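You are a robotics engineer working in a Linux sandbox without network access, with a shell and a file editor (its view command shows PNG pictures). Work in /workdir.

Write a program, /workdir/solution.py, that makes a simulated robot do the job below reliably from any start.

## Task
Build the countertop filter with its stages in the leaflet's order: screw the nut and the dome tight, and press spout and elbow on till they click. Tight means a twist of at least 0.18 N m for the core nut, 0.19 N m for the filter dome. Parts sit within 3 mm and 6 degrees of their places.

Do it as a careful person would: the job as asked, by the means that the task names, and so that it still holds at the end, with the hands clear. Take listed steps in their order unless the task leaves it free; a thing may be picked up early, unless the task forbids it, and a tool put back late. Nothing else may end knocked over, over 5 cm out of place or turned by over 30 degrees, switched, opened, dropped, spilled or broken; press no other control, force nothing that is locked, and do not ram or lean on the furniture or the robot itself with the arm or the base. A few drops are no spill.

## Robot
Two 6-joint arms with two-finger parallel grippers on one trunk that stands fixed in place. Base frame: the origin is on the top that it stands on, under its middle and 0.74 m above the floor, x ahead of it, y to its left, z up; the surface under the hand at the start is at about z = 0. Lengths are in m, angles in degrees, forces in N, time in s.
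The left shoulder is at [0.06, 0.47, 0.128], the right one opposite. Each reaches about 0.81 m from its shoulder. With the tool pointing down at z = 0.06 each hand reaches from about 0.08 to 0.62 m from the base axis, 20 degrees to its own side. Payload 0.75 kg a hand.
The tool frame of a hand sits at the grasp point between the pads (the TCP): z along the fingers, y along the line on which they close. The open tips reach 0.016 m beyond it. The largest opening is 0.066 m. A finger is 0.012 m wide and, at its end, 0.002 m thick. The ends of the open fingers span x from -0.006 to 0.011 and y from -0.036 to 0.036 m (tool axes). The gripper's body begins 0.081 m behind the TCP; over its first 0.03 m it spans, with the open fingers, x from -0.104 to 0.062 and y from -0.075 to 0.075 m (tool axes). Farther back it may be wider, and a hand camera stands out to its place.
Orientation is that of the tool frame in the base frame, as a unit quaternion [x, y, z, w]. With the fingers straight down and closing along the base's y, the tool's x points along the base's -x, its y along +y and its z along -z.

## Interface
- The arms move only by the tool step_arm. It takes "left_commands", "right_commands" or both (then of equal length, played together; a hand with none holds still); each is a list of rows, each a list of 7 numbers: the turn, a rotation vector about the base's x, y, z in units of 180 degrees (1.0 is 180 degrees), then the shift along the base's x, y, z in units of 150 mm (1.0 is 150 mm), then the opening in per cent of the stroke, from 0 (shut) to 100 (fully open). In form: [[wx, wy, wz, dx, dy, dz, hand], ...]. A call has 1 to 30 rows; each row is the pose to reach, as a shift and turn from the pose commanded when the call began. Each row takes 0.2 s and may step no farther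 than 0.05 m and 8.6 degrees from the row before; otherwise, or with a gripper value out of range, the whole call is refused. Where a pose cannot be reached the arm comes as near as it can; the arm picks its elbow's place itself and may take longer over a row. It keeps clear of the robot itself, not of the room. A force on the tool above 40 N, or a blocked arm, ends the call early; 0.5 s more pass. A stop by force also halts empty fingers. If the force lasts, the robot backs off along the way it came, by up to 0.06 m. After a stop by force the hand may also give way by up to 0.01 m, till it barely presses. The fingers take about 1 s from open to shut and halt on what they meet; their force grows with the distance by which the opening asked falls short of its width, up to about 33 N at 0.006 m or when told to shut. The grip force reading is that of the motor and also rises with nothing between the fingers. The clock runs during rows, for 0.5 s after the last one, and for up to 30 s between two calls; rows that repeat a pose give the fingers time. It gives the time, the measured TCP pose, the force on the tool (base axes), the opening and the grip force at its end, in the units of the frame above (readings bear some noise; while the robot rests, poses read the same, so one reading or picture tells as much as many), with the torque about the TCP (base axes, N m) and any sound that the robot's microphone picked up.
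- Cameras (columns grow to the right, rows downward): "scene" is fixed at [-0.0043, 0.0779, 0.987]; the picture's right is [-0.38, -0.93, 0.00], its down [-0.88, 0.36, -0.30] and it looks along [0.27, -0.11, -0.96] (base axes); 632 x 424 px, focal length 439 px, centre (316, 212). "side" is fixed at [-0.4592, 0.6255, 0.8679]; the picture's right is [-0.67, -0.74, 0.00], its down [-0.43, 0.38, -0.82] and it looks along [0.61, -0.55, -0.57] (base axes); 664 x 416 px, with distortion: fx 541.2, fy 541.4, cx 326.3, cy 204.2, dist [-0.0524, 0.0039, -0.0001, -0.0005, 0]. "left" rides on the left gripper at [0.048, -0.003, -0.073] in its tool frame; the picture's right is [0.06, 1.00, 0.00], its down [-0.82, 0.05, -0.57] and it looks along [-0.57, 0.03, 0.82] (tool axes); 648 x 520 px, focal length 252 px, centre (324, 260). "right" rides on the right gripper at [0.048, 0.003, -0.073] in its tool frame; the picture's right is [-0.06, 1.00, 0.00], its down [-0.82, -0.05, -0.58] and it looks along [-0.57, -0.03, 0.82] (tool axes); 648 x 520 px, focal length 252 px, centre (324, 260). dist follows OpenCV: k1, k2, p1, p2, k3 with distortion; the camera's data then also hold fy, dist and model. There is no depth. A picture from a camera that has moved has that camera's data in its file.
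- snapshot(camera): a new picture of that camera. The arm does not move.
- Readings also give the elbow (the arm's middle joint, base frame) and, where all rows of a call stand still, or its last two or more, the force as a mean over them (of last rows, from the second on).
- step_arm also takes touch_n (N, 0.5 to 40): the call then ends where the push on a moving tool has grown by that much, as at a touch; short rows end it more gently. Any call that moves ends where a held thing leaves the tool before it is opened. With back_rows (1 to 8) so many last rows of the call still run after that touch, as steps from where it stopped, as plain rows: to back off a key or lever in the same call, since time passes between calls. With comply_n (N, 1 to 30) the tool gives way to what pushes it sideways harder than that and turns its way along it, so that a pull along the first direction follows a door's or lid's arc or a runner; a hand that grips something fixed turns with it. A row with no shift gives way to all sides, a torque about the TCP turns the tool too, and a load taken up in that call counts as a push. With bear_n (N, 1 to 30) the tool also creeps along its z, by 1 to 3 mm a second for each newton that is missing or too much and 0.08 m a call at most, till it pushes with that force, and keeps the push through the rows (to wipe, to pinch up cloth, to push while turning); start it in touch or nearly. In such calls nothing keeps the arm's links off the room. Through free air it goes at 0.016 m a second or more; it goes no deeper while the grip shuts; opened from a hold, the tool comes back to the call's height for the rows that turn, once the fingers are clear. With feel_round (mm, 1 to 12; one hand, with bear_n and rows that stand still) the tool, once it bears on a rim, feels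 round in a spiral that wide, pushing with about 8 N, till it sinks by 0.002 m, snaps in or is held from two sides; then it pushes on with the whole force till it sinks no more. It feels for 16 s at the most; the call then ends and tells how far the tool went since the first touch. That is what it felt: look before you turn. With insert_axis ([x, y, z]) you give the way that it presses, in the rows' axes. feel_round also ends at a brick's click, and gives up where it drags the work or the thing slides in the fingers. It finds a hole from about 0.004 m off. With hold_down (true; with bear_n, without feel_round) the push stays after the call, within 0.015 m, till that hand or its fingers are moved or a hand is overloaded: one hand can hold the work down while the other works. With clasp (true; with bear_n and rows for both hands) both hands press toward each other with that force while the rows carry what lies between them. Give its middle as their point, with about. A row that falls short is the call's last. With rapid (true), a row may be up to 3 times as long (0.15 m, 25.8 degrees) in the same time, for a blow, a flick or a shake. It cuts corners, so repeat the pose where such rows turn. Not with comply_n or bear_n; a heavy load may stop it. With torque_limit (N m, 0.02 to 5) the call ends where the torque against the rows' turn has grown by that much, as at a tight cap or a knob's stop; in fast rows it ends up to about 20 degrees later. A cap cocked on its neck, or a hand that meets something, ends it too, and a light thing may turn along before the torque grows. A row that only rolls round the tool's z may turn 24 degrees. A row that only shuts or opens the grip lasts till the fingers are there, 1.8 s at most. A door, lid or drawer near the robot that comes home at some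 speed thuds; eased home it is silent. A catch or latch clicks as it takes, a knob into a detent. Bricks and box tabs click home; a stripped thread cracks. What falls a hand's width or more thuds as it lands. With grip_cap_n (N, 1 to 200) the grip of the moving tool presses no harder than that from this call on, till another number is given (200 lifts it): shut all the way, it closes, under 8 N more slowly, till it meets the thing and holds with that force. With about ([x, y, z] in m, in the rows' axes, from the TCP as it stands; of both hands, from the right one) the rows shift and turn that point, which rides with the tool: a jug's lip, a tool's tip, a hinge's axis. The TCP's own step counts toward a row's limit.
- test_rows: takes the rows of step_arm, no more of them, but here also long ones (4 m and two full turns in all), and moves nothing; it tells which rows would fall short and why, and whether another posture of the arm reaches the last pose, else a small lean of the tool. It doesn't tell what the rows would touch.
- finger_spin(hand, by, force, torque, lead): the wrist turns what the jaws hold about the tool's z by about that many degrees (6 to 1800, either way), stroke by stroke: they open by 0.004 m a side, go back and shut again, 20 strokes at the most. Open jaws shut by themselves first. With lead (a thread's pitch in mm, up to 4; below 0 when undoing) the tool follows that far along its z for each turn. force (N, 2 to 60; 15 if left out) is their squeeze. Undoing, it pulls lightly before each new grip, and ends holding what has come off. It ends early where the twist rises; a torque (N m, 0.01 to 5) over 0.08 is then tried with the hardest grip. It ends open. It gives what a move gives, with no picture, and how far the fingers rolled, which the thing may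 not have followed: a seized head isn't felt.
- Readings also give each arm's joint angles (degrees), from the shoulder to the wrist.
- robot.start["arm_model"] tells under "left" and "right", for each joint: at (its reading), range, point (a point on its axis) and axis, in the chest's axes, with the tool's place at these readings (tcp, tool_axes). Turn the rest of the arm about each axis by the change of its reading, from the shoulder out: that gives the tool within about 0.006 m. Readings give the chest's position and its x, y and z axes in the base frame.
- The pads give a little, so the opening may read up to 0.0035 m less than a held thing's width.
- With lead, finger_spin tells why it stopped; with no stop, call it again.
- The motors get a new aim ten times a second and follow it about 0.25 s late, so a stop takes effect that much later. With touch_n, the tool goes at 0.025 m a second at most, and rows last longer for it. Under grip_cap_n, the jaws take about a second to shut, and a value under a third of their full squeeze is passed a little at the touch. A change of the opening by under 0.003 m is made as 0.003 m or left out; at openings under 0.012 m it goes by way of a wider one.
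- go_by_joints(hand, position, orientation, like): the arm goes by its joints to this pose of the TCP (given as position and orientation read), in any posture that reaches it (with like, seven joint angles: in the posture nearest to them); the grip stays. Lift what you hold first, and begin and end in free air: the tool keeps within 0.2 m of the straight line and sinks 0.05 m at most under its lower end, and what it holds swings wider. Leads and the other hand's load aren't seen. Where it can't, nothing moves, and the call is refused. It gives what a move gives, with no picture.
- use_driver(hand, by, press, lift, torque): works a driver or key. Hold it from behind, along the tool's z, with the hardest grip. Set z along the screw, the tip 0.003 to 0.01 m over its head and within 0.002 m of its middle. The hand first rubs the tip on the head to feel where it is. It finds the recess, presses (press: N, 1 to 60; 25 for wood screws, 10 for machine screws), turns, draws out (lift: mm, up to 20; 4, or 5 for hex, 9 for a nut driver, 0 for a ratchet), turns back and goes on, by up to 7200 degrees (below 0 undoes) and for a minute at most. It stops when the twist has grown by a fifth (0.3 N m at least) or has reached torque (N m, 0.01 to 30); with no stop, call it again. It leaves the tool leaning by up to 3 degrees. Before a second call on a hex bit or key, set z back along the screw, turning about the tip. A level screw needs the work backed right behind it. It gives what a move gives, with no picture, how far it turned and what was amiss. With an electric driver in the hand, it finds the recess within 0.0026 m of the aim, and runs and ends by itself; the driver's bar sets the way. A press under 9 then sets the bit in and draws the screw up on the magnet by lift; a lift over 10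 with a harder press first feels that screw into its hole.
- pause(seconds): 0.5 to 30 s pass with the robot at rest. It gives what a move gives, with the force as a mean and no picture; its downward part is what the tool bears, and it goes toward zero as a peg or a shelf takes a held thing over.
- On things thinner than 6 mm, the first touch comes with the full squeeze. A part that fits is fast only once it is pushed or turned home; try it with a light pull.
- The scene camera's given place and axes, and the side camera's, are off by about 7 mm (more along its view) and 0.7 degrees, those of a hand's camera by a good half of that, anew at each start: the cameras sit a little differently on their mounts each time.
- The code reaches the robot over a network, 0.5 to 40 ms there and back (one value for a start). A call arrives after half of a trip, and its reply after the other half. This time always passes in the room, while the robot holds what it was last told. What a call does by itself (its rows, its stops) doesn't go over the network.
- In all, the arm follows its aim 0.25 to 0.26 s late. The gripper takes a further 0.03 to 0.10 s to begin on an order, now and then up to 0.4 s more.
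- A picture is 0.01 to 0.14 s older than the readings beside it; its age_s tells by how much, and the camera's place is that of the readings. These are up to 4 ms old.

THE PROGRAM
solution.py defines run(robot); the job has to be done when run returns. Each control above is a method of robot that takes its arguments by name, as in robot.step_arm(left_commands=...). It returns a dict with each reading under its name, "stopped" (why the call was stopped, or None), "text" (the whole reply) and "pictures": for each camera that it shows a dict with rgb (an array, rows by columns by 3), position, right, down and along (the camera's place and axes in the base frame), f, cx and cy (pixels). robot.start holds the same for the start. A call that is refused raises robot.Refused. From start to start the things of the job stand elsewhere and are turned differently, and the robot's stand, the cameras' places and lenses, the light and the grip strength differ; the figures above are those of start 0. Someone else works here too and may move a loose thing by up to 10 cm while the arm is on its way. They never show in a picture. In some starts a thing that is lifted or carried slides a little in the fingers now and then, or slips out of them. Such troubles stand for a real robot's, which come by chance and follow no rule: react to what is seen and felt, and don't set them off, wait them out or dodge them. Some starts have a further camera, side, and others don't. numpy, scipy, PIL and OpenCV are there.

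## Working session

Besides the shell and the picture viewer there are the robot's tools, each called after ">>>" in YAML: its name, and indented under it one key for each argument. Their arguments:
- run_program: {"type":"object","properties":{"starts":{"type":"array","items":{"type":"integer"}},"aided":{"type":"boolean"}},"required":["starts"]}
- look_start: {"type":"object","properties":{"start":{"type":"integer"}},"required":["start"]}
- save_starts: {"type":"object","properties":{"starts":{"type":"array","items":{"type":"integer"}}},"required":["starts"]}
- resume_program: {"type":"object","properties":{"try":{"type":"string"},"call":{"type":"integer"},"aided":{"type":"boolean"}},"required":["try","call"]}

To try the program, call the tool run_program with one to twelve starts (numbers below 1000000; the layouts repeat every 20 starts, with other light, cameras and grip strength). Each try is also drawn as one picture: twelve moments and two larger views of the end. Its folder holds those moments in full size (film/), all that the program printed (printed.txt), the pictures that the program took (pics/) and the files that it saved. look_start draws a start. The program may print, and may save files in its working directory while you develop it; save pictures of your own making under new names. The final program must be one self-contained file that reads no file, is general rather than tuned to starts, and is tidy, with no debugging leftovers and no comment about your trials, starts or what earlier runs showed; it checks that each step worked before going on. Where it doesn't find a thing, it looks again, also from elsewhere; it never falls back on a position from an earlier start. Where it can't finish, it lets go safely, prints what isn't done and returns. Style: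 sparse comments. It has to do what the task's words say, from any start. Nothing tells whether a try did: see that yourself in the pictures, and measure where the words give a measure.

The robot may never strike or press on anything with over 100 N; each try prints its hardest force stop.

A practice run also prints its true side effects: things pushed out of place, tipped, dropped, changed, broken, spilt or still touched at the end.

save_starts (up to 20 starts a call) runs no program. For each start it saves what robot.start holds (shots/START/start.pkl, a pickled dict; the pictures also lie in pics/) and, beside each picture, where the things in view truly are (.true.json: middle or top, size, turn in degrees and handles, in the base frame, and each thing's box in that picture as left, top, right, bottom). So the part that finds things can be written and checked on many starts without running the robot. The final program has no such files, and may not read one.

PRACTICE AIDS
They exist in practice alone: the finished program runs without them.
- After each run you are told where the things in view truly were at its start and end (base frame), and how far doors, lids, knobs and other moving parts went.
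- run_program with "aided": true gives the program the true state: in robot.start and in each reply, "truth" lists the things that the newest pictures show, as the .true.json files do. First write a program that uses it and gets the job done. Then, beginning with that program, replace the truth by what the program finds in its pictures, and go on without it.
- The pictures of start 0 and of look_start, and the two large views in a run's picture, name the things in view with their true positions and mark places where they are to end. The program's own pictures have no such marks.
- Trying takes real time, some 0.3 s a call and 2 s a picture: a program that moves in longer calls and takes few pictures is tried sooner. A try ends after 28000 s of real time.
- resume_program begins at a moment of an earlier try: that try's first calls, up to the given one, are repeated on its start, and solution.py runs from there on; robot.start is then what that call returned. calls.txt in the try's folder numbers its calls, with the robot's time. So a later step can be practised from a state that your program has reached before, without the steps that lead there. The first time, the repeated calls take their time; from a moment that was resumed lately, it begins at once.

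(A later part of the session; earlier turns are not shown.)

>>> resume_program:
  try: "023_start16"
  call: 280
  aided: true

```text
start 16: the program crashed; ended at 581 s after 94 calls; force stops 0; side effects: cf nut is still touched; picture: runs/025_start16/film.png
truly, at the start (base frame, m): filter base middle [0.375, -0.056, 0.082], turned 97.0 degrees; core seal middle [0.287, 0.183, 0.014], turned 90.0 degrees; sediment stage middle [0.338, 0.118, 0.014], turned 90.0 degrees; alloy stage middle [0.247, 0.247, 0.014], turned 90.0 degrees; carbon stage middle [0.407, 0.183, 0.014], turned 90.0 degrees; mineral stage middle [0.248, 0.117, 0.014], turned 90.0 degrees; stone stage middle [0.337, 0.248, 0.014], turned 90.0 degrees; pressure plate middle [0.23, -0.253, 0.016], turned 90.0 degrees; core nut middle [0.229, -0.318, 0.011], turned -90.0 degrees; filter dome middle [0.385, -0.269, 0.086], turned -90.0 degrees; spout middle [0.356, -0.379, 0.075], turned -90.0 degrees; inlet elbow middle [0.264, -0.384, 0.021], turned -90.0 degrees; stage tray middle [0.332, 0.183, 0.007], turned -90.0 degrees; dome tray middle [0.314, -0.318, 0.016], turned -90.0 degrees; countertop filter leaflet middle [0.59, 0.018, 0.133], turned -89.0 degrees; red tea towel middle [0.336, 0.425, 0.022], its own corners [[0.377, 0.407, 0.001], [0.431, 0.338, 0.044], [0.276, 0.401, 0.001], [0.337, 0.542, 0.001]], 21% lying open
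truly, at the end (base frame, m): filter base middle [0.364, -0.015, 0.082], turned 111.0 degrees; sediment stage middle [0.364, -0.015, 0.052], turned -29.0 degrees; alloy stage middle [0.365, -0.015, 0.072], turned -30.0 degrees; carbon stage middle [0.365, -0.015, 0.092], turned -33.0 degrees; mineral stage middle [0.364, -0.015, 0.112], turned -24.0 degrees; stone stage middle [0.364, -0.015, 0.132], turned -45.0 degrees; pressure plate middle [0.364, -0.015, 0.146], turned 127.0 degrees; core nut middle [0.364, -0.015, 0.157], turned -63.0 degrees; filter dome middle [0.385, -0.269, 0.086], turned -90.0 degrees; spout middle [0.356, -0.379, 0.075], turned -90.0 degrees; inlet elbow middle [0.264, -0.384, 0.021], turned -90.0 degrees; countertop filter leaflet middle [0.59, 0.018, 0.133], turned -89.0 degrees; stage tray middle [0.331, 0.191, 0.007], turned -90.0 degrees; red tea towel middle [0.336, 0.425, 0.022], its own corners [[0.377, 0.407, 0.001], [0.431, 0.338, 0.044], [0.276, 0.401, 0.001], [0.337, 0.542, 0.001]], 21% lying open; dome tray middle [0.315, -0.318, 0.016], turned -90.0 degrees
Traceback (most recent call last):
  File "solution.py", line 1370, in run
    try: _run(Recorder(robot))
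         ~~~~^^^^^^^^^^^^^^^^^
  File "solution.py", line 1360, in run
    job.see_base(arm.look())
    ~~~~~~~~~~~~^^^^^^^^^^^^
  File "solution.py", line 1006, in see_base
    raise Trouble('the base is not where it was')
<run_path>.Trouble: the base is not where it was
```

```bash
cd /workdir; grep -v lower runs/025_*/log.txt | cut -c1-170
```

```text
284 434.1 down [368.06 -47.27 174.59] tilt [1.53 0.84] j5 2.7 [ -8.2 -11.3   0.3] [0.06, -0.1, 0.02] 28.20
285 437.0 fwd [368.54 -49.06 173.59] tilt [ 1.02 -0.06] j5 164.5 [-7.3 -9.2 -1.5] [0.07, -0.15, 0.13] 28.20
286 437.0    TRUE core nut [0.373, -0.051, 0.164] yaw 119.00 tilt 0 [0.157, 0.171]
288 442.3 back [372.73 -50.36 166.57] tilt [ 0.72 -0.63] j5 -163.9 [7.5 9.8 6.9] [0.05, -0.01, -0.14] 37.80
293 447.0    settle 5 [ 0.25  0.84 -0.54] [-0.45  0.36 -0.01]
295 453.6 fwd [369.68 -45.93 174.63] tilt [-0.17  0.24] j5 164.1 [6.  7.4 4.6] [0.02, 0.24, 0.13] 27.20
296 453.6    TRUE core nut [0.373, -0.051, 0.163] yaw 151.00 tilt 0 [0.156, 0.17]
298 458.2 back [373.32 -47.85 167.42] tilt [ 0.1  -0.59] j5 -164.5 [11.  14.8  3.8] [-0.09, -0.02, -0.13] 38.40
301 461.0    settle 3 [-0.3  -0.35  1.58] [-0.13  0.45 -0.62]
303 467.4 fwd [369.57 -47.22 172.3 ] tilt [-0.14  0.4 ] j5 164.2 [10.  13.5  3.9] [-0.04, 0.26, 0.11] 26.20
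304 467.4    TRUE core nut [0.373, -0.051, 0.161] yaw -178.00 tilt 0 [0.154, 0.168]
306 471.9 back [371.81 -49.05 173.49] tilt [0.57 0.17] j5 -164.0 [5.6 8.1 1.4] [0.02, -0.04, -0.08] 38.40
310 475.6    settle 4 [-0.84  0.34  1.16] [ 0.2  -0.15 -0.11]
312 480.7 fwd [372.62 -45.91 170.23] tilt [-0.92 -0.28] j5 164.7 [8.1 9.7 7.2] [-0.1, 0.14, 0.15] 26.20
313 480.7    TRUE core nut [0.376, -0.052, 0.16] yaw -132.00 tilt 0 [0.153, 0.167]
315 485.2 back [374.47 -46.63 165.89] tilt [-0.7  -0.74] j5 -164.0 [10.9 14.1  5.2] [-0.15, -0.02, -0.08] 38.40
317 487.0    settle 2 [ 0.55  0.24 -1.12] [-0.2  -0.04 -0.15]
319 492.9 fwd [372.13 -47.5  170.17] tilt [-0.61  0.08] j5 164.4 [5.4 7.6 4.1] [0.0, 0.22, 0.12] 26.20
320 492.9    TRUE core nut [0.376, -0.052, 0.159] yaw -89.00 tilt 0 [0.152, 0.166]
322 497.4 back [373.38 -46.83 166.52] tilt [-0.48 -0.31] j5 -164.2 [4.9 5.1 0.9] [0.03, -0.07, -0.06] 38.40
328 503.0    settle 5 [-1.05  0.45 -1.49] [ 0.13  0.06 -0.25]
330 510.0 fwd [376.43 -47.28 170.13] tilt [0.08 0.28] j5 164.3 [ 9.7 11.7  5.3] [-0.03, 0.22, 0.13] 26.20
331 510.0    TRUE core nut [0.379, -0.053, 0.158] yaw -43.00 tilt 0 [0.151, 0.165]
333 514.5 back [373.7  -47.24 166.13] tilt [-0.16 -0.56] j5 -164.0 [ 9.6 14.4  5.3] [-0.17, -0.08, -0.11] 38.40
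339 520.0    settle 5 [-1.26  0.26  1.56] [1.   0.   0.15]
341 525.5 fwd [360.89 -43.41 172.32] tilt [-0.91 -1.28] j5 164.0 [5.3 5.3 1.9] [-0.18, 0.1, 0.12] 26.20
342 525.5    TRUE core nut [0.365, -0.045, 0.161] yaw 2.00 tilt 3 [0.153, 0.169]
344 530.1 back [359.69 -40.36 174.8 ] tilt [ 0.09 -0.5 ] j5 -163.8 [-0.5 -0.7 -1.6] [0.03, -0.11, -0.11] 38.40
350 536.4    settle 5 [ 4.87 -2.13  2.27] [ 0.39 -0.7  -0.64]
352 544.1 fwd [375.71 -48.99 169.94] tilt [-0.11  0.15] j5 164.3 [10.4 14.5  5. ] [-0.02, 0.11, 0.1] 0.00
353 544.1    TRUE core nut [0.403, -0.048, 0.157] yaw 29.00 tilt 0 [0.15, 0.164]
355 549.0 back [395.06 -65.8  184.04] tilt [1.48 0.22] j5 -164.0 [10.9  2.2  8.1] [0.07, 0.2, -0.18] 37.10
361 555.5    settle 5 [-6.03  4.28  1.4 ] [0.15 0.46 1.17]
363 566.7 fwd [365.27 -47.56 162.88] tilt [ 0.11 -0.56] j5 164.4 [ -9.1 -13.   -3.1] [0.01, -0.14, 0.09] 0.00
364 566.7    TRUE core nut [0.395, -0.041, 0.157] yaw -66.00 tilt 0 [0.15, 0.164]
366 571.5 back [396.97 -71.52 169.21] tilt [ 1.4  -1.48] j5 -164.2 [  1.3 -12.8   2.2] [0.17, 0.02, -0.23] 36.50
372 578.7    settle 5 [-6.74  3.27  3.96] [0.34 0.65 1.78]
374 580.8 base q 0.19 n 429 c 0.09 [372.47 -52.15  -0.47] tilt [0.05 0.07] yaw 95.1 moved [ 3.31 -5.03 -0.25]
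374 580.8 cpu 1.75
```

```bash
cd /workdir; ls; wc -l src/*; cat src/4_arm.py
```

```text
exp
pics
runs
shots
solution.py
src
start0
tools
v
   57 src/0_dev.txt
   93 src/1_geometry.py
  177 src/2_shapes.py
  206 src/3_vision.py
  275 src/4_arm.py
   62 src/5_parts.py
  126 src/6_job.py
  141 src/7_sight.py
  200 src/8_work.py
 1337 total


FULL_OPENING = 0.066

# A wall may stand this close beside the right arm, whose elbow swings back towards it.
WALL = -0.585

# Corners of a finger as its camera sees them: both sides of the tip, the inner and the outer root.
FINGER = np.array([[0.0087, 0.0004, 0.017], [-0.0011, 0.0, 0.0157], [-0.0229, 0.006, -0.0438], [0.0162, 0.0186, -0.0219]])


def finger_corners(opening):
    return [(FINGER + opening / 2 * Y) * [1, side, 1] for side in (1, -1)]


def fingers_shape(opening):
    shape = Shape()
    for a, b, c, d in finger_corners(opening):
        for start, end, count, low, high in ((a, b, 6, 0.2, 0.8), (b, c, 20, 0.05, 0.95), (d, a, 16, 0.25, 0.95)):
            shape.edge(start + np.linspace(low, high, count)[:, None] * (end - start), unit(end - start))
    return shape


def block(low, high, step=0.012):
    axes = [np.linspace(a, b, int((b - a) / step) + 2) for a, b in zip(low, high)]
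    points = np.stack(np.meshgrid(*axes), -1).reshape(-1, 3)
    return points[((points == low) | (points == high)).any(1)]


HAND_BODY = np.concatenate([
    block((-0.025, -0.075, -0.095), (0.025, 0.075, -0.07)),
    block((-0.035, -0.04, -0.24), (0.035, 0.04, -0.095), 0.02),
    block((-0.11, -0.027, -0.145), (-0.035, 0.027, -0.096)),
    block((0.04, -0.02, -0.105), (0.068, 0.02, -0.066))])


def hand_points(opening):
    """Points on the hand's surface in the tool frame, for keeping clear of things."""
    tip = np.array([[-0.003, 0, 0.016], [0.008, 0, 0.016], [-0.003, 0.002, 0.016], [0.008, 0.002, 0.016]])
    root = np.array([[-0.025, 0.004, -0.045], [0.025, 0.004, -0.045], [-0.022, 0.022, -0.045], [0.022, 0.022, -0.045]])
    finger = np.concatenate([*np.linspace(tip, root, 7), root - 0.015 * Z]) + opening / 2 * Y
    return np.r_[HAND_BODY, finger, finger * [1, -1, 1]]


class Arm:
    """One arm. Its poses are true ones: the readings, corrected by what its camera has shown."""

    JOINTS = [0, 1, 3, 4, 5, 6]
    SLACK = np.array([0.3, 0.65, 0.3, 0.1, 0.05, 0.15])
    STIFFNESS = np.array([4, 4, 4.5, 1.7, 1.7, 1.0])
    SAG = np.array([0, 7.5, 5, 0, 0, 0])

    def __init__(self, robot, side):
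        self.robot, self.side = robot, side
        start = robot.start
        model, chest = start['arm_model'][side], np.array(start['chest position'])
        self.at, self.limits, self.points, axes = (
            np.array(model[key])[self.JOINTS] for key in ('at', 'range', 'point', 'axis'))
        self.points, self.axes = self.points + chest, unit(axes)
        self.shoulder = self.points[1]
        self.home = frame(model['tcp'] + chest, Rotation.from_matrix(np.transpose(model['tool_axes'])).as_matrix())
        self.zero, self.offset, self.origin = np.zeros(6), np.zeros(3), np.zeros(3)
        self.calibrated = False
        self.lead, self.strain, self.push, self.clicked = np.zeros(6), np.zeros(6), 0.0, False
        self.opening = FULL_OPENING
        self.read(start)
        hand = np.sign(self.shoulder[1])
        self.given_mount = self.mount = (upright([0.0478, -0.0029 * hand, -0.0727], 176.6 * hand)
                                         @ turned(Y, 35.1) @ turned(Z, -90))

    def chain(self, joints):
        """The tool's pose as it would be read, and a point and the direction of each joint's axis."""
        turns = rotation(self.axes * np.radians(joints - self.at)[..., None])
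        links = frame(self.points - (turns @ self.points[..., None])[..., 0], turns)
        frames = np.stack(list(itertools.accumulate(np.moveaxis(links, -3, 0), np.matmul)), -3)
        points = transform(frames, self.points[:, None])[..., 0, :]
        return frames[..., -1, :, :] @ self.home, points, rotate(frames, self.axes[:, None])[..., 0, :]

    def unchain(self, pose, joints):
        joints = joints + np.zeros(pose.shape[:-2] + (6,))
        for _ in range(20):
            reached, points, axes = self.chain(joints)
            error = gap(reached, pose)
            if np.abs(error).max() < 1e-5:
                break
            slopes = np.concatenate([axes, np.cross(axes, reached[..., None, :3, 3] - points)], -1)
            step = np.linalg.solve(slopes @ np.swapaxes(slopes, -1, -2) + 1e-6 * np.eye(6), slopes @ error[..., None])
            step = np.degrees(step[..., 0])
            joints = joints + step / np.maximum(1, np.abs(step).max(-1, keepdims=True) / 25)
        return joints, np.abs(error).max(-1) < 1e-4

    def tool_at(self, joints):
        return frame(self.origin) @ self.chain(joints + self.zero)[0] @ frame(self.offset)

    @property
    def tool(self):
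        return self.tool_at(self.joints)

    def solve(self, tool, seed=None):
        """Joint angles for tool poses, and the degrees left to the nearest limit (below 0: out of reach)."""
        if seed is None:
            swing = heading(tool[..., :3, 3] - 0.2 * tool[..., :3, 2] - self.shoulder)
            swing = swing - heading(self.points[4] - self.shoulder)
            roll = heading(tool[..., :3, 1]) - heading(self.home[:3, 1]) - swing
            seed = np.zeros(swing.shape + (6,)) + [0, 10, 80, 0, 70, 0]
            for joint, turn in ((0, swing), (5, roll)):
                seed[..., joint] = wrap(self.at[joint] + turn * np.sign(self.axes[joint, 2]))
        joints, found = self.unchain(frame(-self.origin) @ tool @ frame(-self.offset), seed + self.zero)
        joints = wrap(joints - self.zero)
        room = np.minimum(joints - self.limits[:, 0], self.limits[:, 1] - joints).min(-1)
        wall = 400 * (self.chain(joints)[1][..., 2, 1] - WALL - 0.055)
        return joints, np.where(found, np.min([room, wall, joints[..., 4] - 8], axis=0), -90)

    def read(self, reply):
        side = self.side
        self.reply = reply
        self.reading = frame(reply[side + '_position'], Rotation.from_quat(reply[side + '_orientation']).as_matrix())
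        self.joints = self.unchain(self.reading, np.array(reply[side + '_joint angles'])[self.JOINTS])[0]
        self.force, self.width = np.array(reply[side + '_force']), reply[side + '_opening']
        self.clicked |= 'click' in reply['text']
        return reply

    def ask(self, control, **arguments):
        try:
            return self.read(control(**arguments))
        except self.robot.Refused as refusal:
            raise Trouble(f'a move was refused: {refusal}')

    def call(self, rows, **options):
        rows = [[*change[:3] / np.pi, *change[3:] / 0.15, 100 * self.opening / FULL_OPENING] for change in rows]
        return self.ask(self.robot.step_arm, **{self.side + '_commands': np.array(rows).tolist()}, **options)

    def give(self, joints):
        """Degrees that the joints give for each newton with which the tool pushes down."""
        pose, points, axes = self.chain(joints)
        return -np.cross(axes, pose[..., None, :3, 3] - points)[..., 2] / self.STIFFNESS

    def aim(self, joints):
        """The pose that has to be commanded for these joint angles, as the arm sags under its weight."""
        return self.chain(joints - self.SAG * self.give(joints))[0]

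    def follow(self, path, push=None, rest=1, **options):
        """Moves through these joint angles, leading each joint by its friction. Returns why it stopped, if so.

        With push, the joints are also led by what they give under that force, and how far they
        are held back tells the force with which the tool then pushes down.
        """
        for part in np.array_split(path, 1 + (len(path) - 1) // 29):
            before, held, lead, commands = self.joints, self.joints, self.lead, []
            for joints, share in zip(part, np.linspace(0, 1, len(part) + 1)[1:]):
                way = np.sign(joints - held) * (np.abs(joints - held) > np.where((joints - held) * lead > 0, 0.02, 0.1))
                lead = np.where(way != 0, way * np.maximum(way * lead, self.SLACK), lead)
                held = np.where(way != 0, joints, held)
                commands.append(held + lead + (1 - share) * self.strain + share * (push or 0) * self.give(held))
            origin = self.aim(before + self.lead + self.strain)
            reply = self.call(gap(origin, self.aim(np.array(commands + commands[-1:] * rest))), **options)
            if stopped := reply['stopped'] or next((key for key in reply if 'out of reach' in key), None):
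                self.lead, self.strain, self.push = np.zeros(6), np.zeros(6), 0.0
                return stopped
            self.lead, give = np.clip(lead, -self.SLACK, self.SLACK), self.give(self.joints)
            self.strain = commands[-1] - self.lead - self.joints
            self.push = (self.strain * self.STIFFNESS) @ give / ((give * self.STIFFNESS) @ give)
            self.felt = self.push  #D
            if push is None or self.push < 2.5:
                stuck = np.abs(self.joints - before) < 0.08
                self.lead = self.lead + stuck * np.clip(self.strain, -self.SLACK, self.SLACK)
                self.strain, self.push = np.zeros(6), 0.0
        return None

    def straight(self, tool, step=0.02, **options):
        change = gap(self.tool, tool)
        count = 2 + int(max(np.linalg.norm(change[3:]) / step, np.linalg.norm(change[:3]) / 0.08,
                            abs(self.push - (options.get('push') or 0)) / 4))
        path, room = self.solve(nudge(self.tool, np.linspace(0, change, count + 1)[1:]), self.joints)
        if room.min() < -3:
            raise Trouble(f'the {self.side} arm cannot reach that far')
        return self.follow(path, **options)

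    def swing_path(self, start, goal):
        probes = self.tool_at(np.linspace(start, goal, 9))
        change = np.linalg.norm(gap(probes[:-1], probes[1:]).reshape(-1, 2, 3), axis=2).max(0) * 8
        return np.linspace(start, goal, 2 + int(max(change[0] / 0.115, change[1] / 0.032)))[1:]

    def settle(self, tool, aside=0.0008, height=0.003, turn=0.6):
        """Corrects what is out of tolerance and leaves the rest, as each reversal of a joint stirs up new errors."""
        for tries in range(6):
            error = gap(self.tool, tool)
            wrong = [np.degrees(np.linalg.norm(error[:3])) > turn, np.linalg.norm(error[3:5]) > aside, abs(error[5]) > height]
            if not any(wrong):
                break
            self.move(nudge(self.tool, error * np.repeat(wrong, (3, 2, 1))), 0.012, rest=0)
        log('   settle', tries, 1000 * gap(self.tool, tool)[3:], np.degrees(gap(self.tool, tool)[:3]))  #D

    def move(self, tool, step=0.02, **options):
        if stopped := self.straight(tool, step, **options):
            raise Trouble(f'the {self.side} arm was stopped: {stopped}')

    def lower(self, tool, most, step=0.008, near=0.003):
        """Lowers the tool straight down to a pose, or till it is held up near it, and returns the height left.

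        Where it is held up sooner, it pushes harder step by step, with up to so many newtons.
        """
        before, stride, stalls = np.inf, 0, 0
        for _ in range(60):
            left = self.tool[2, 3] - tool[2, 3]
            stalls = stalls + 1 if before - left < 0.4 * stride else 0
            log('   lower', 1000 * left, 'push %.1f' % getattr(self, 'felt', 0), 1000 * gap(self.tool, tool)[3:5], np.degrees(gap(self.tool, tool)[:3]), self.force, 1000 * self.width)  #D
            if left < 0.0008 or self.clicked or stalls and (left < near or self.push > most - 1.5):
                break
            give = self.give(self.joints)
            stride, push = min(step, left, max(34 - self.push, 2) * np.radians((give * self.STIFFNESS) @ give) / 2), self.push
            if stalls > (push == 0):
                stride, push = min(left, 0.0015), push + 4
            before = left
            if self.straight(raised(tool, left - stride), max(stride / 2.5, 0.002), push=min(push, most), rest=0):
                return self.tool[2, 3] - tool[2, 3]
        return left

    def ease(self):
        """Takes the push off what the tool bears on."""
        self.move(self.tool, push=0, rest=0)

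    def grip(self, opening, force=200):
        self.opening = opening
        self.call(np.zeros((1, 6)), grip_cap_n=force)

    def roll(self, to, step=23, **options):
        """Turns the last joint alone to this angle. Returns why it stopped, if so."""
        by = to - self.joints[5]
        axis = self.aim(self.joints + self.lead + self.strain)[:3, 2]
        turns = np.radians(np.linspace(0, by, 2 + int(abs(by) / step))[1:])
        if stopped := self.call(np.outer(turns, np.r_[axis, ORIGIN]), **options)['stopped']:
            self.lead, self.strain, self.push = np.zeros(6), np.zeros(6), 0.0
        return stopped

    def look(self):
        picture = self.robot.snapshot(camera=self.side)['pictures'][self.side]
        view = View(picture)
        self.joints = self.unchain(view.place @ inverse(self.given_mount), self.joints)[0]
        view.joints, view.place = self.joints, self.mount
        view.bare = view.free.copy()
        for corners in finger_corners(self.width):
            side = np.sign(corners[3, 1]) * Y
            view.cover(np.r_[corners, corners[2:] + 0.03 * side - 0.02 * Z, corners[2:] - 0.03 * Z])
        view.place = self.tool @ self.mount
        return view

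    def find_mount(self):
        """Measures where the camera sits on the hand, from the open fingers."""
        view = self.look()
        view.place, view.free = np.eye(4), view.bare
        guess, shape = inverse(self.given_mount), fingers_shape(self.width)
        fit = refine([view], shape, guess, spread(0.3, (3, 4, 7)), 6000)
        note('mount', view, fit, 1000 * gap(self.given_mount, inverse(fit.pose))[3:])  #D
        if fit.quality > 0.8:
            self.mount = inverse(fit.pose)
        return fit.quality > 0.8

    def calibrate(self, sightings, place):
        """Finds the joints' zero errors from sightings of the filter base at this place; returns the base's pose."""
        joints = np.array([view.joints for view, _ in sightings])
        seen = np.array([inverse(view.place) @ fit.pose for view, fit in sightings])
        weights = np.array([np.linalg.inv(np.linalg.cholesky(
            4 * np.linalg.inv(fit.information) + np.diag(spread(0.12, 0.4) ** 2))) for _, fit in sightings])
        prior = np.array([0.5, 0.8, 0.8, 2, 2, 2.5, 0.0015, 0.0015, 0.0015, 0.02, 0.02])

        def misfit(x):
            self.zero, self.offset, self.origin = np.split(np.r_[x[:-1] * prior, 0], (6, 9))
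            errors = gap(self.tool_at(joints) @ self.mount @ seen, upright(place, x[-1]))
            return np.r_[(weights @ errors[..., None]).ravel(), x[:-1]]

        x = least_squares(misfit, np.r_[0 * prior, heading(sightings[0][1].pose[:, 0])], loss='soft_l1').x
        misfits = np.linalg.norm(misfit(x)[:-len(prior)].reshape(-1, 6), axis=1)
        log('calibrated', self.side, self.zero, 1000 * self.offset, 1000 * self.origin, x[-1], 'misfit', misfits)  #D
        return upright(place, x[-1]), misfits
```

```bash
cd /workdir; cat src/5_parts.py src/6_job.py
```

```text
class Part:
    """A part of the filter, in a frame at the middle of its underside.

    seat: its place on the base. bulk: cylinders that enclose it. width: between the fingers.
    grasps: tool poses in its frame, by lean and yaw. entry: the top of what it goes over.
    rests: the height at which it lies on the tray.
    """

    def __init__(self, name, shape, seat, bulk, width, grasps, entry=STUD_TOP, rests=0.004, squeeze=20):
        self.name, self.shape, self.seat, self.bulk, self.width = name, shape, frame(seat), bulk, width
        self.grasps, self.entry, self.rests, self.squeeze = grasps, entry, rests, squeeze
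        self.round, self.level, self.drawbacks = not seat[:2].any(), seat[2], 0
        self.points = np.concatenate([centre + radius * spokes(unit(b - a), 8) for a, b, radius in bulk
                                      for centre in np.linspace(a, b, 2 + int(np.linalg.norm(b - a) / 0.02))])
        self.height = self.points[:, 2].max()


PAD = np.array([0.0025, 0, 0.009])
ALL_ROUND = np.arange(0, 360, 10.0)


def grasps(hold, leans, yaws=ALL_ROUND, pad=PAD):
    return pointing(hold, np.array(yaws, float), np.array(leans, float)[:, None]) @ frame(-pad)


def disc(name, shape, radius, height, level, holds, **more):
    return Part(name, shape, level * Z, [(ORIGIN, height * Z, radius)], 2 * radius, holds, **more)


SEAL = disc('core seal', washer_shape('red', 0.01885, 0.004), 0.01885, 0.004, BOSS_TOP, grasps(0.005 * Z, [38]),
            rests=0.012, squeeze=200)
STAGES = [disc(name + ' stage', stage_shape(colour), 0.022, 0.02, BOSS_TOP + 0.004 + 0.02 * k, grasps(0.013 * Z, [35]))
          for k, (name, colour) in enumerate([('sediment', 'white'), ('alloy', 'gold'), ('carbon', 'black'),
                                              ('mineral', 'pink'), ('stone', 'green')])]
PLATE = disc('pressure plate', washer_shape('grey', 0.0208, 0.008), 0.0208, 0.008, BOSS_TOP + 0.104,
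             grasps(0.0085 * Z, [0, 10]), rests=0.012)
NUT = disc('core nut', nut_shape(), 0.0142, 0.014, BOSS_TOP + 0.112, grasps(0.0105 * Z, [0], pad=PAD * Z))
DOME = disc('filter dome', dome_shape(), 0.029, 0.163, SLAB_TOP, grasps(0.152 * Z, [15, 20, 25, 30, 35]))
SPOUT = Part('spout', tube_shape().add(sleeve_shape(), np.eye(4)), OUTLET + COLLAR_TOP * Z,
             [(ORIGIN, 0.034 * Z, 0.01), *tube_shape().solids], 0.0094,
             grasps(0.11 * Z, [-30, -20, -10, 0, 10, 20, 30], [-90, 90]), NIPPLE_TOP, squeeze=200)

# The elbow is best held by its sleeve; held by its branch, the hand can also lean sideways.
BRANCH = 0.0232 * Z
BY_SLEEVE = grasps(BRANCH - 0.002 * X, [-50, -40, -35, -30, 40, 45, 50, 60], [0, 180])
BY_BRANCH = np.concatenate([frame(BRANCH - 0.02 * X) @ turned(X, roll) @ grasps(ORIGIN, range(-40, 41, 10), [0, 180])
                            for roll in range(-45, 46, 15)])
ELBOW = Part('inlet elbow', elbow_shape(), INLET + COLLAR_TOP * Z,
             [(ORIGIN, 0.034 * Z, 0.01), (BRANCH, BRANCH - 0.028 * X, 0.01)], 0.0196,
             np.r_[BY_SLEEVE, BY_BRANCH], NIPPLE_TOP, squeeze=200)
ELBOW.drawbacks = 1.5 * (np.arange(len(ELBOW.grasps)) >= len(BY_SLEEVE))[:, None]
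PARTS = [SEAL, *STAGES, PLATE, NUT, DOME, SPOUT, ELBOW]

BASE, SOCKET = base_shape(), socket_shape()
SOCKETED = tube_shape().add(SOCKET, np.eye(4))
BASE_BULK = [(x * X, x * X + SLAB_TOP * Z, 0.06) for x in (-0.035, 0, 0.035)] + [
    (ORIGIN, BOSS_TOP * Z, 0.025), (ORIGIN, STUD_TOP * Z, 0.006),
    (OUTLET, OUTLET + NIPPLE_TOP * Z, 0.008), (INLET, INLET + NIPPLE_TOP * Z, 0.008)]
TRUNK = [(ORIGIN, 0.05 * Z, 0.05), (ORIGIN, Z, 0.03)]
PEDESTAL = [(ORIGIN, 0.2 * Z, 0.115)]


BACK_OFF = 0.045


def placed(solids, pose):
    return [(*transform(pose, np.array([a, b])), radius) for a, b, radius in solids]


def distance(points, solids):
    """The least distance of each set of points from these cylinders."""
    least = np.full(points.shape[:-2], np.inf)
    for a, b, radius in solids:
        axis, length = unit(b - a), np.linalg.norm(b - a)
        along = (points - a) @ axis
        aside = np.sqrt(np.maximum(((points - a) ** 2).sum(-1) - along ** 2, 0)) - radius
        beyond = np.abs(along - length / 2) - length / 2
        apart = np.hypot(np.maximum(aside, 0), np.maximum(beyond, 0)) + np.minimum(np.maximum(aside, beyond), 0)
        least = np.minimum(least, apart.min(-1))
    return least


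def levelled(pose):
    return upright(pose[:3, 3], heading(pose[:, 0]))


def mask(view, solids):
    for a, b, radius in solids:
        view.cover(np.concatenate([end + radius * spokes(unit(b - a), 16) for end in (a, b)]))


class Bench:
    """What is where on the table, and how the arms get about among it."""

    def __init__(self, robot):
        self.robot = robot
        self.arms = {side: Arm(robot, side) for side in ('left', 'right')}
        self.base, self.places, self.built = None, {}, []
        self.held, self.grasp = None, None
        self.fixtures = TRUNK + [solid for arm in self.arms.values()
                                 for solid in placed(PEDESTAL, frame(arm.shoulder * [1, 1, 0]))]
        self.far, self.shunned = None, []

    def obstacles(self, without=None):
        solids = list(self.fixtures)
        if self.base is not None:
            solids += placed(BASE_BULK, self.base)
        for part, pose in [*self.places.items(), *((part, self.base @ part.seat) for part in self.built)]:
            if part is not without:
                solids += placed(part.bulk, pose)
        return solids

    def clearance(self, tools, points, without=None):
        """How far points on the hand keep from things, the table, the wall and the leaflet that leans behind."""
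        points = transform(tools, points)
        height = points[..., 2]
        behind = np.maximum((self.far or 0.45) + 0.4 * height - points[..., 0], height - 0.28)
        room = np.min([behind, height, points[..., 1] - WALL], axis=0)
        return np.minimum(distance(points, self.obstacles(without)), room.min(-1))

    def cost(self, arm, tools, opening=FULL_OPENING, without=None, lift=0.0):
        """How awkward tool poses are; with lift, also coming down to them from so high and backing off again."""
        joints, room = arm.solve(tools)
        poses = [tools]
        if lift:
            poses += [raised(tools, lift), tools @ frame(-min(BACK_OFF, lift) * Z)]
            room = np.min([room] + [arm.solve(pose, joints)[1] for pose in poses[1:]], axis=0)
        cost = np.abs(joints[..., 3]) / 60 + np.abs(joints[..., 5]) / 200 + np.maximum(25 - room, 0) / 10
        for pose in self.shunned:
            apart = np.linalg.norm(gap(tools, pose).reshape(*cost.shape, 2, 3), axis=-1)
            cost += 3 * (apart < (0.35, 0.08)).all(-1)
        cost[room < 2] = np.inf
        for pose, wanted in zip(poses, (0.012, 0.025, 0.02)) if (room >= 2).any() else ():
            clear = self.clearance(pose[room >= 2], hand_points(opening), without)
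            cost[room >= 2] += 100 * np.maximum(wanted - clear, 0) + 1000 * np.maximum(-clear, 0)
        return cost

    def travel(self, arm, tool, without=None):
        """Goes to a pose by a way that keeps clear of things: a low one if empty, a high one with a part."""
        points = hand_points(max(arm.width, arm.opening))
        if self.held:
            points = np.r_[points, transform(self.grasp, self.held.points)]
        start, best = arm.tool, (-np.inf, None)
        ends = self.clearance(np.array([start, tool]), points, without)
        low, high = sorted((start[2, 3], tool[2, 3]))
        levels = low + np.arange(0, 0.28, 0.03)
        for level, slant in itertools.product(levels[np.argsort(abs(levels - high))] if self.held else levels, (0, 1)):
            legs = []
            for end, seed in ((start, arm.joints), (tool, None)):
                rise = max(level - end[2, 3], 0) * (Z - slant * end[:3, 2] * [1, 1, 0] / max(-end[2, 2], 0.5))
                legs.append(arm.solve(frame(np.linspace(ORIGIN, rise, 2 + int(np.linalg.norm(rise) / 0.03))) @ end, seed))
            if min(legs[0][1].min(), legs[1][1].min()) < min(legs[0][1][0], 0) - 0.5:
                continue
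            path = np.r_[legs[0][0][1:], arm.swing_path(legs[0][0][-1], legs[1][0][-1]), legs[1][0][-2::-1]]
            path = path[np.abs(np.diff(path, axis=0, prepend=arm.joints[None])).max(1) > 0.01]
            if not len(path):
                return
            tools = arm.tool_at(path)
            away = np.linalg.norm(tools[:, None, :3, 3] - [start[:3, 3], tool[:3, 3]], axis=2)
            wanted = np.minimum(0.025, (ends - 0.004 + 0.15 * away).min(1))
            margin = (self.clearance(tools, points, without) - wanted).min()
            if margin > best[0]:
                best = margin, path
            if margin > 0:
                break
        log('travel', arm.side, 1000 * tool[:3, 3], 'level', level, slant, 'margin %.1f' % (1000 * best[0]), 1000 * ends)  #D
        if stopped := 'no clear way' if best[0] < -0.015 else arm.follow(best[1]):
            self.shunned.append(tool)
            raise Trouble(f'the {arm.side} arm did not get there: {stopped}')

    def park(self, arm):
        tool = pointing(arm.shoulder + [0.14, -0.01 * np.sign(arm.shoulder[1]), 0.16], 0, 0)
        if np.linalg.norm(gap(arm.tool, tool)[3:]) > 0.03:
            self.travel(arm, tool)

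    def look_at(self, arm, target, side, lean, reach, roll=0):
        """Takes a picture with the target in its free part, from about so many degrees to the side."""
        aside, steeper = np.mgrid[-60:61:15, 0:31:10].reshape(2, -1)
        tools = pointing(ORIGIN, heading(target - arm.shoulder) + side + aside, lean - steeper) @ turned(Z, roll)
        sight = arm.mount[:3, 3] + reach * rotate(arm.mount, unit(np.array([0, -0.42, 1])))
        tools = frame(target - rotate(tools, sight)) @ tools
        cost = self.cost(arm, tools) + np.abs(aside) / 30 + steeper / 15
        if cost.min() > 10:
            raise Trouble(f'the {arm.side} arm finds no place to look from')
        self.travel(arm, tools[cost.argmin()])
        return arm.look()
```

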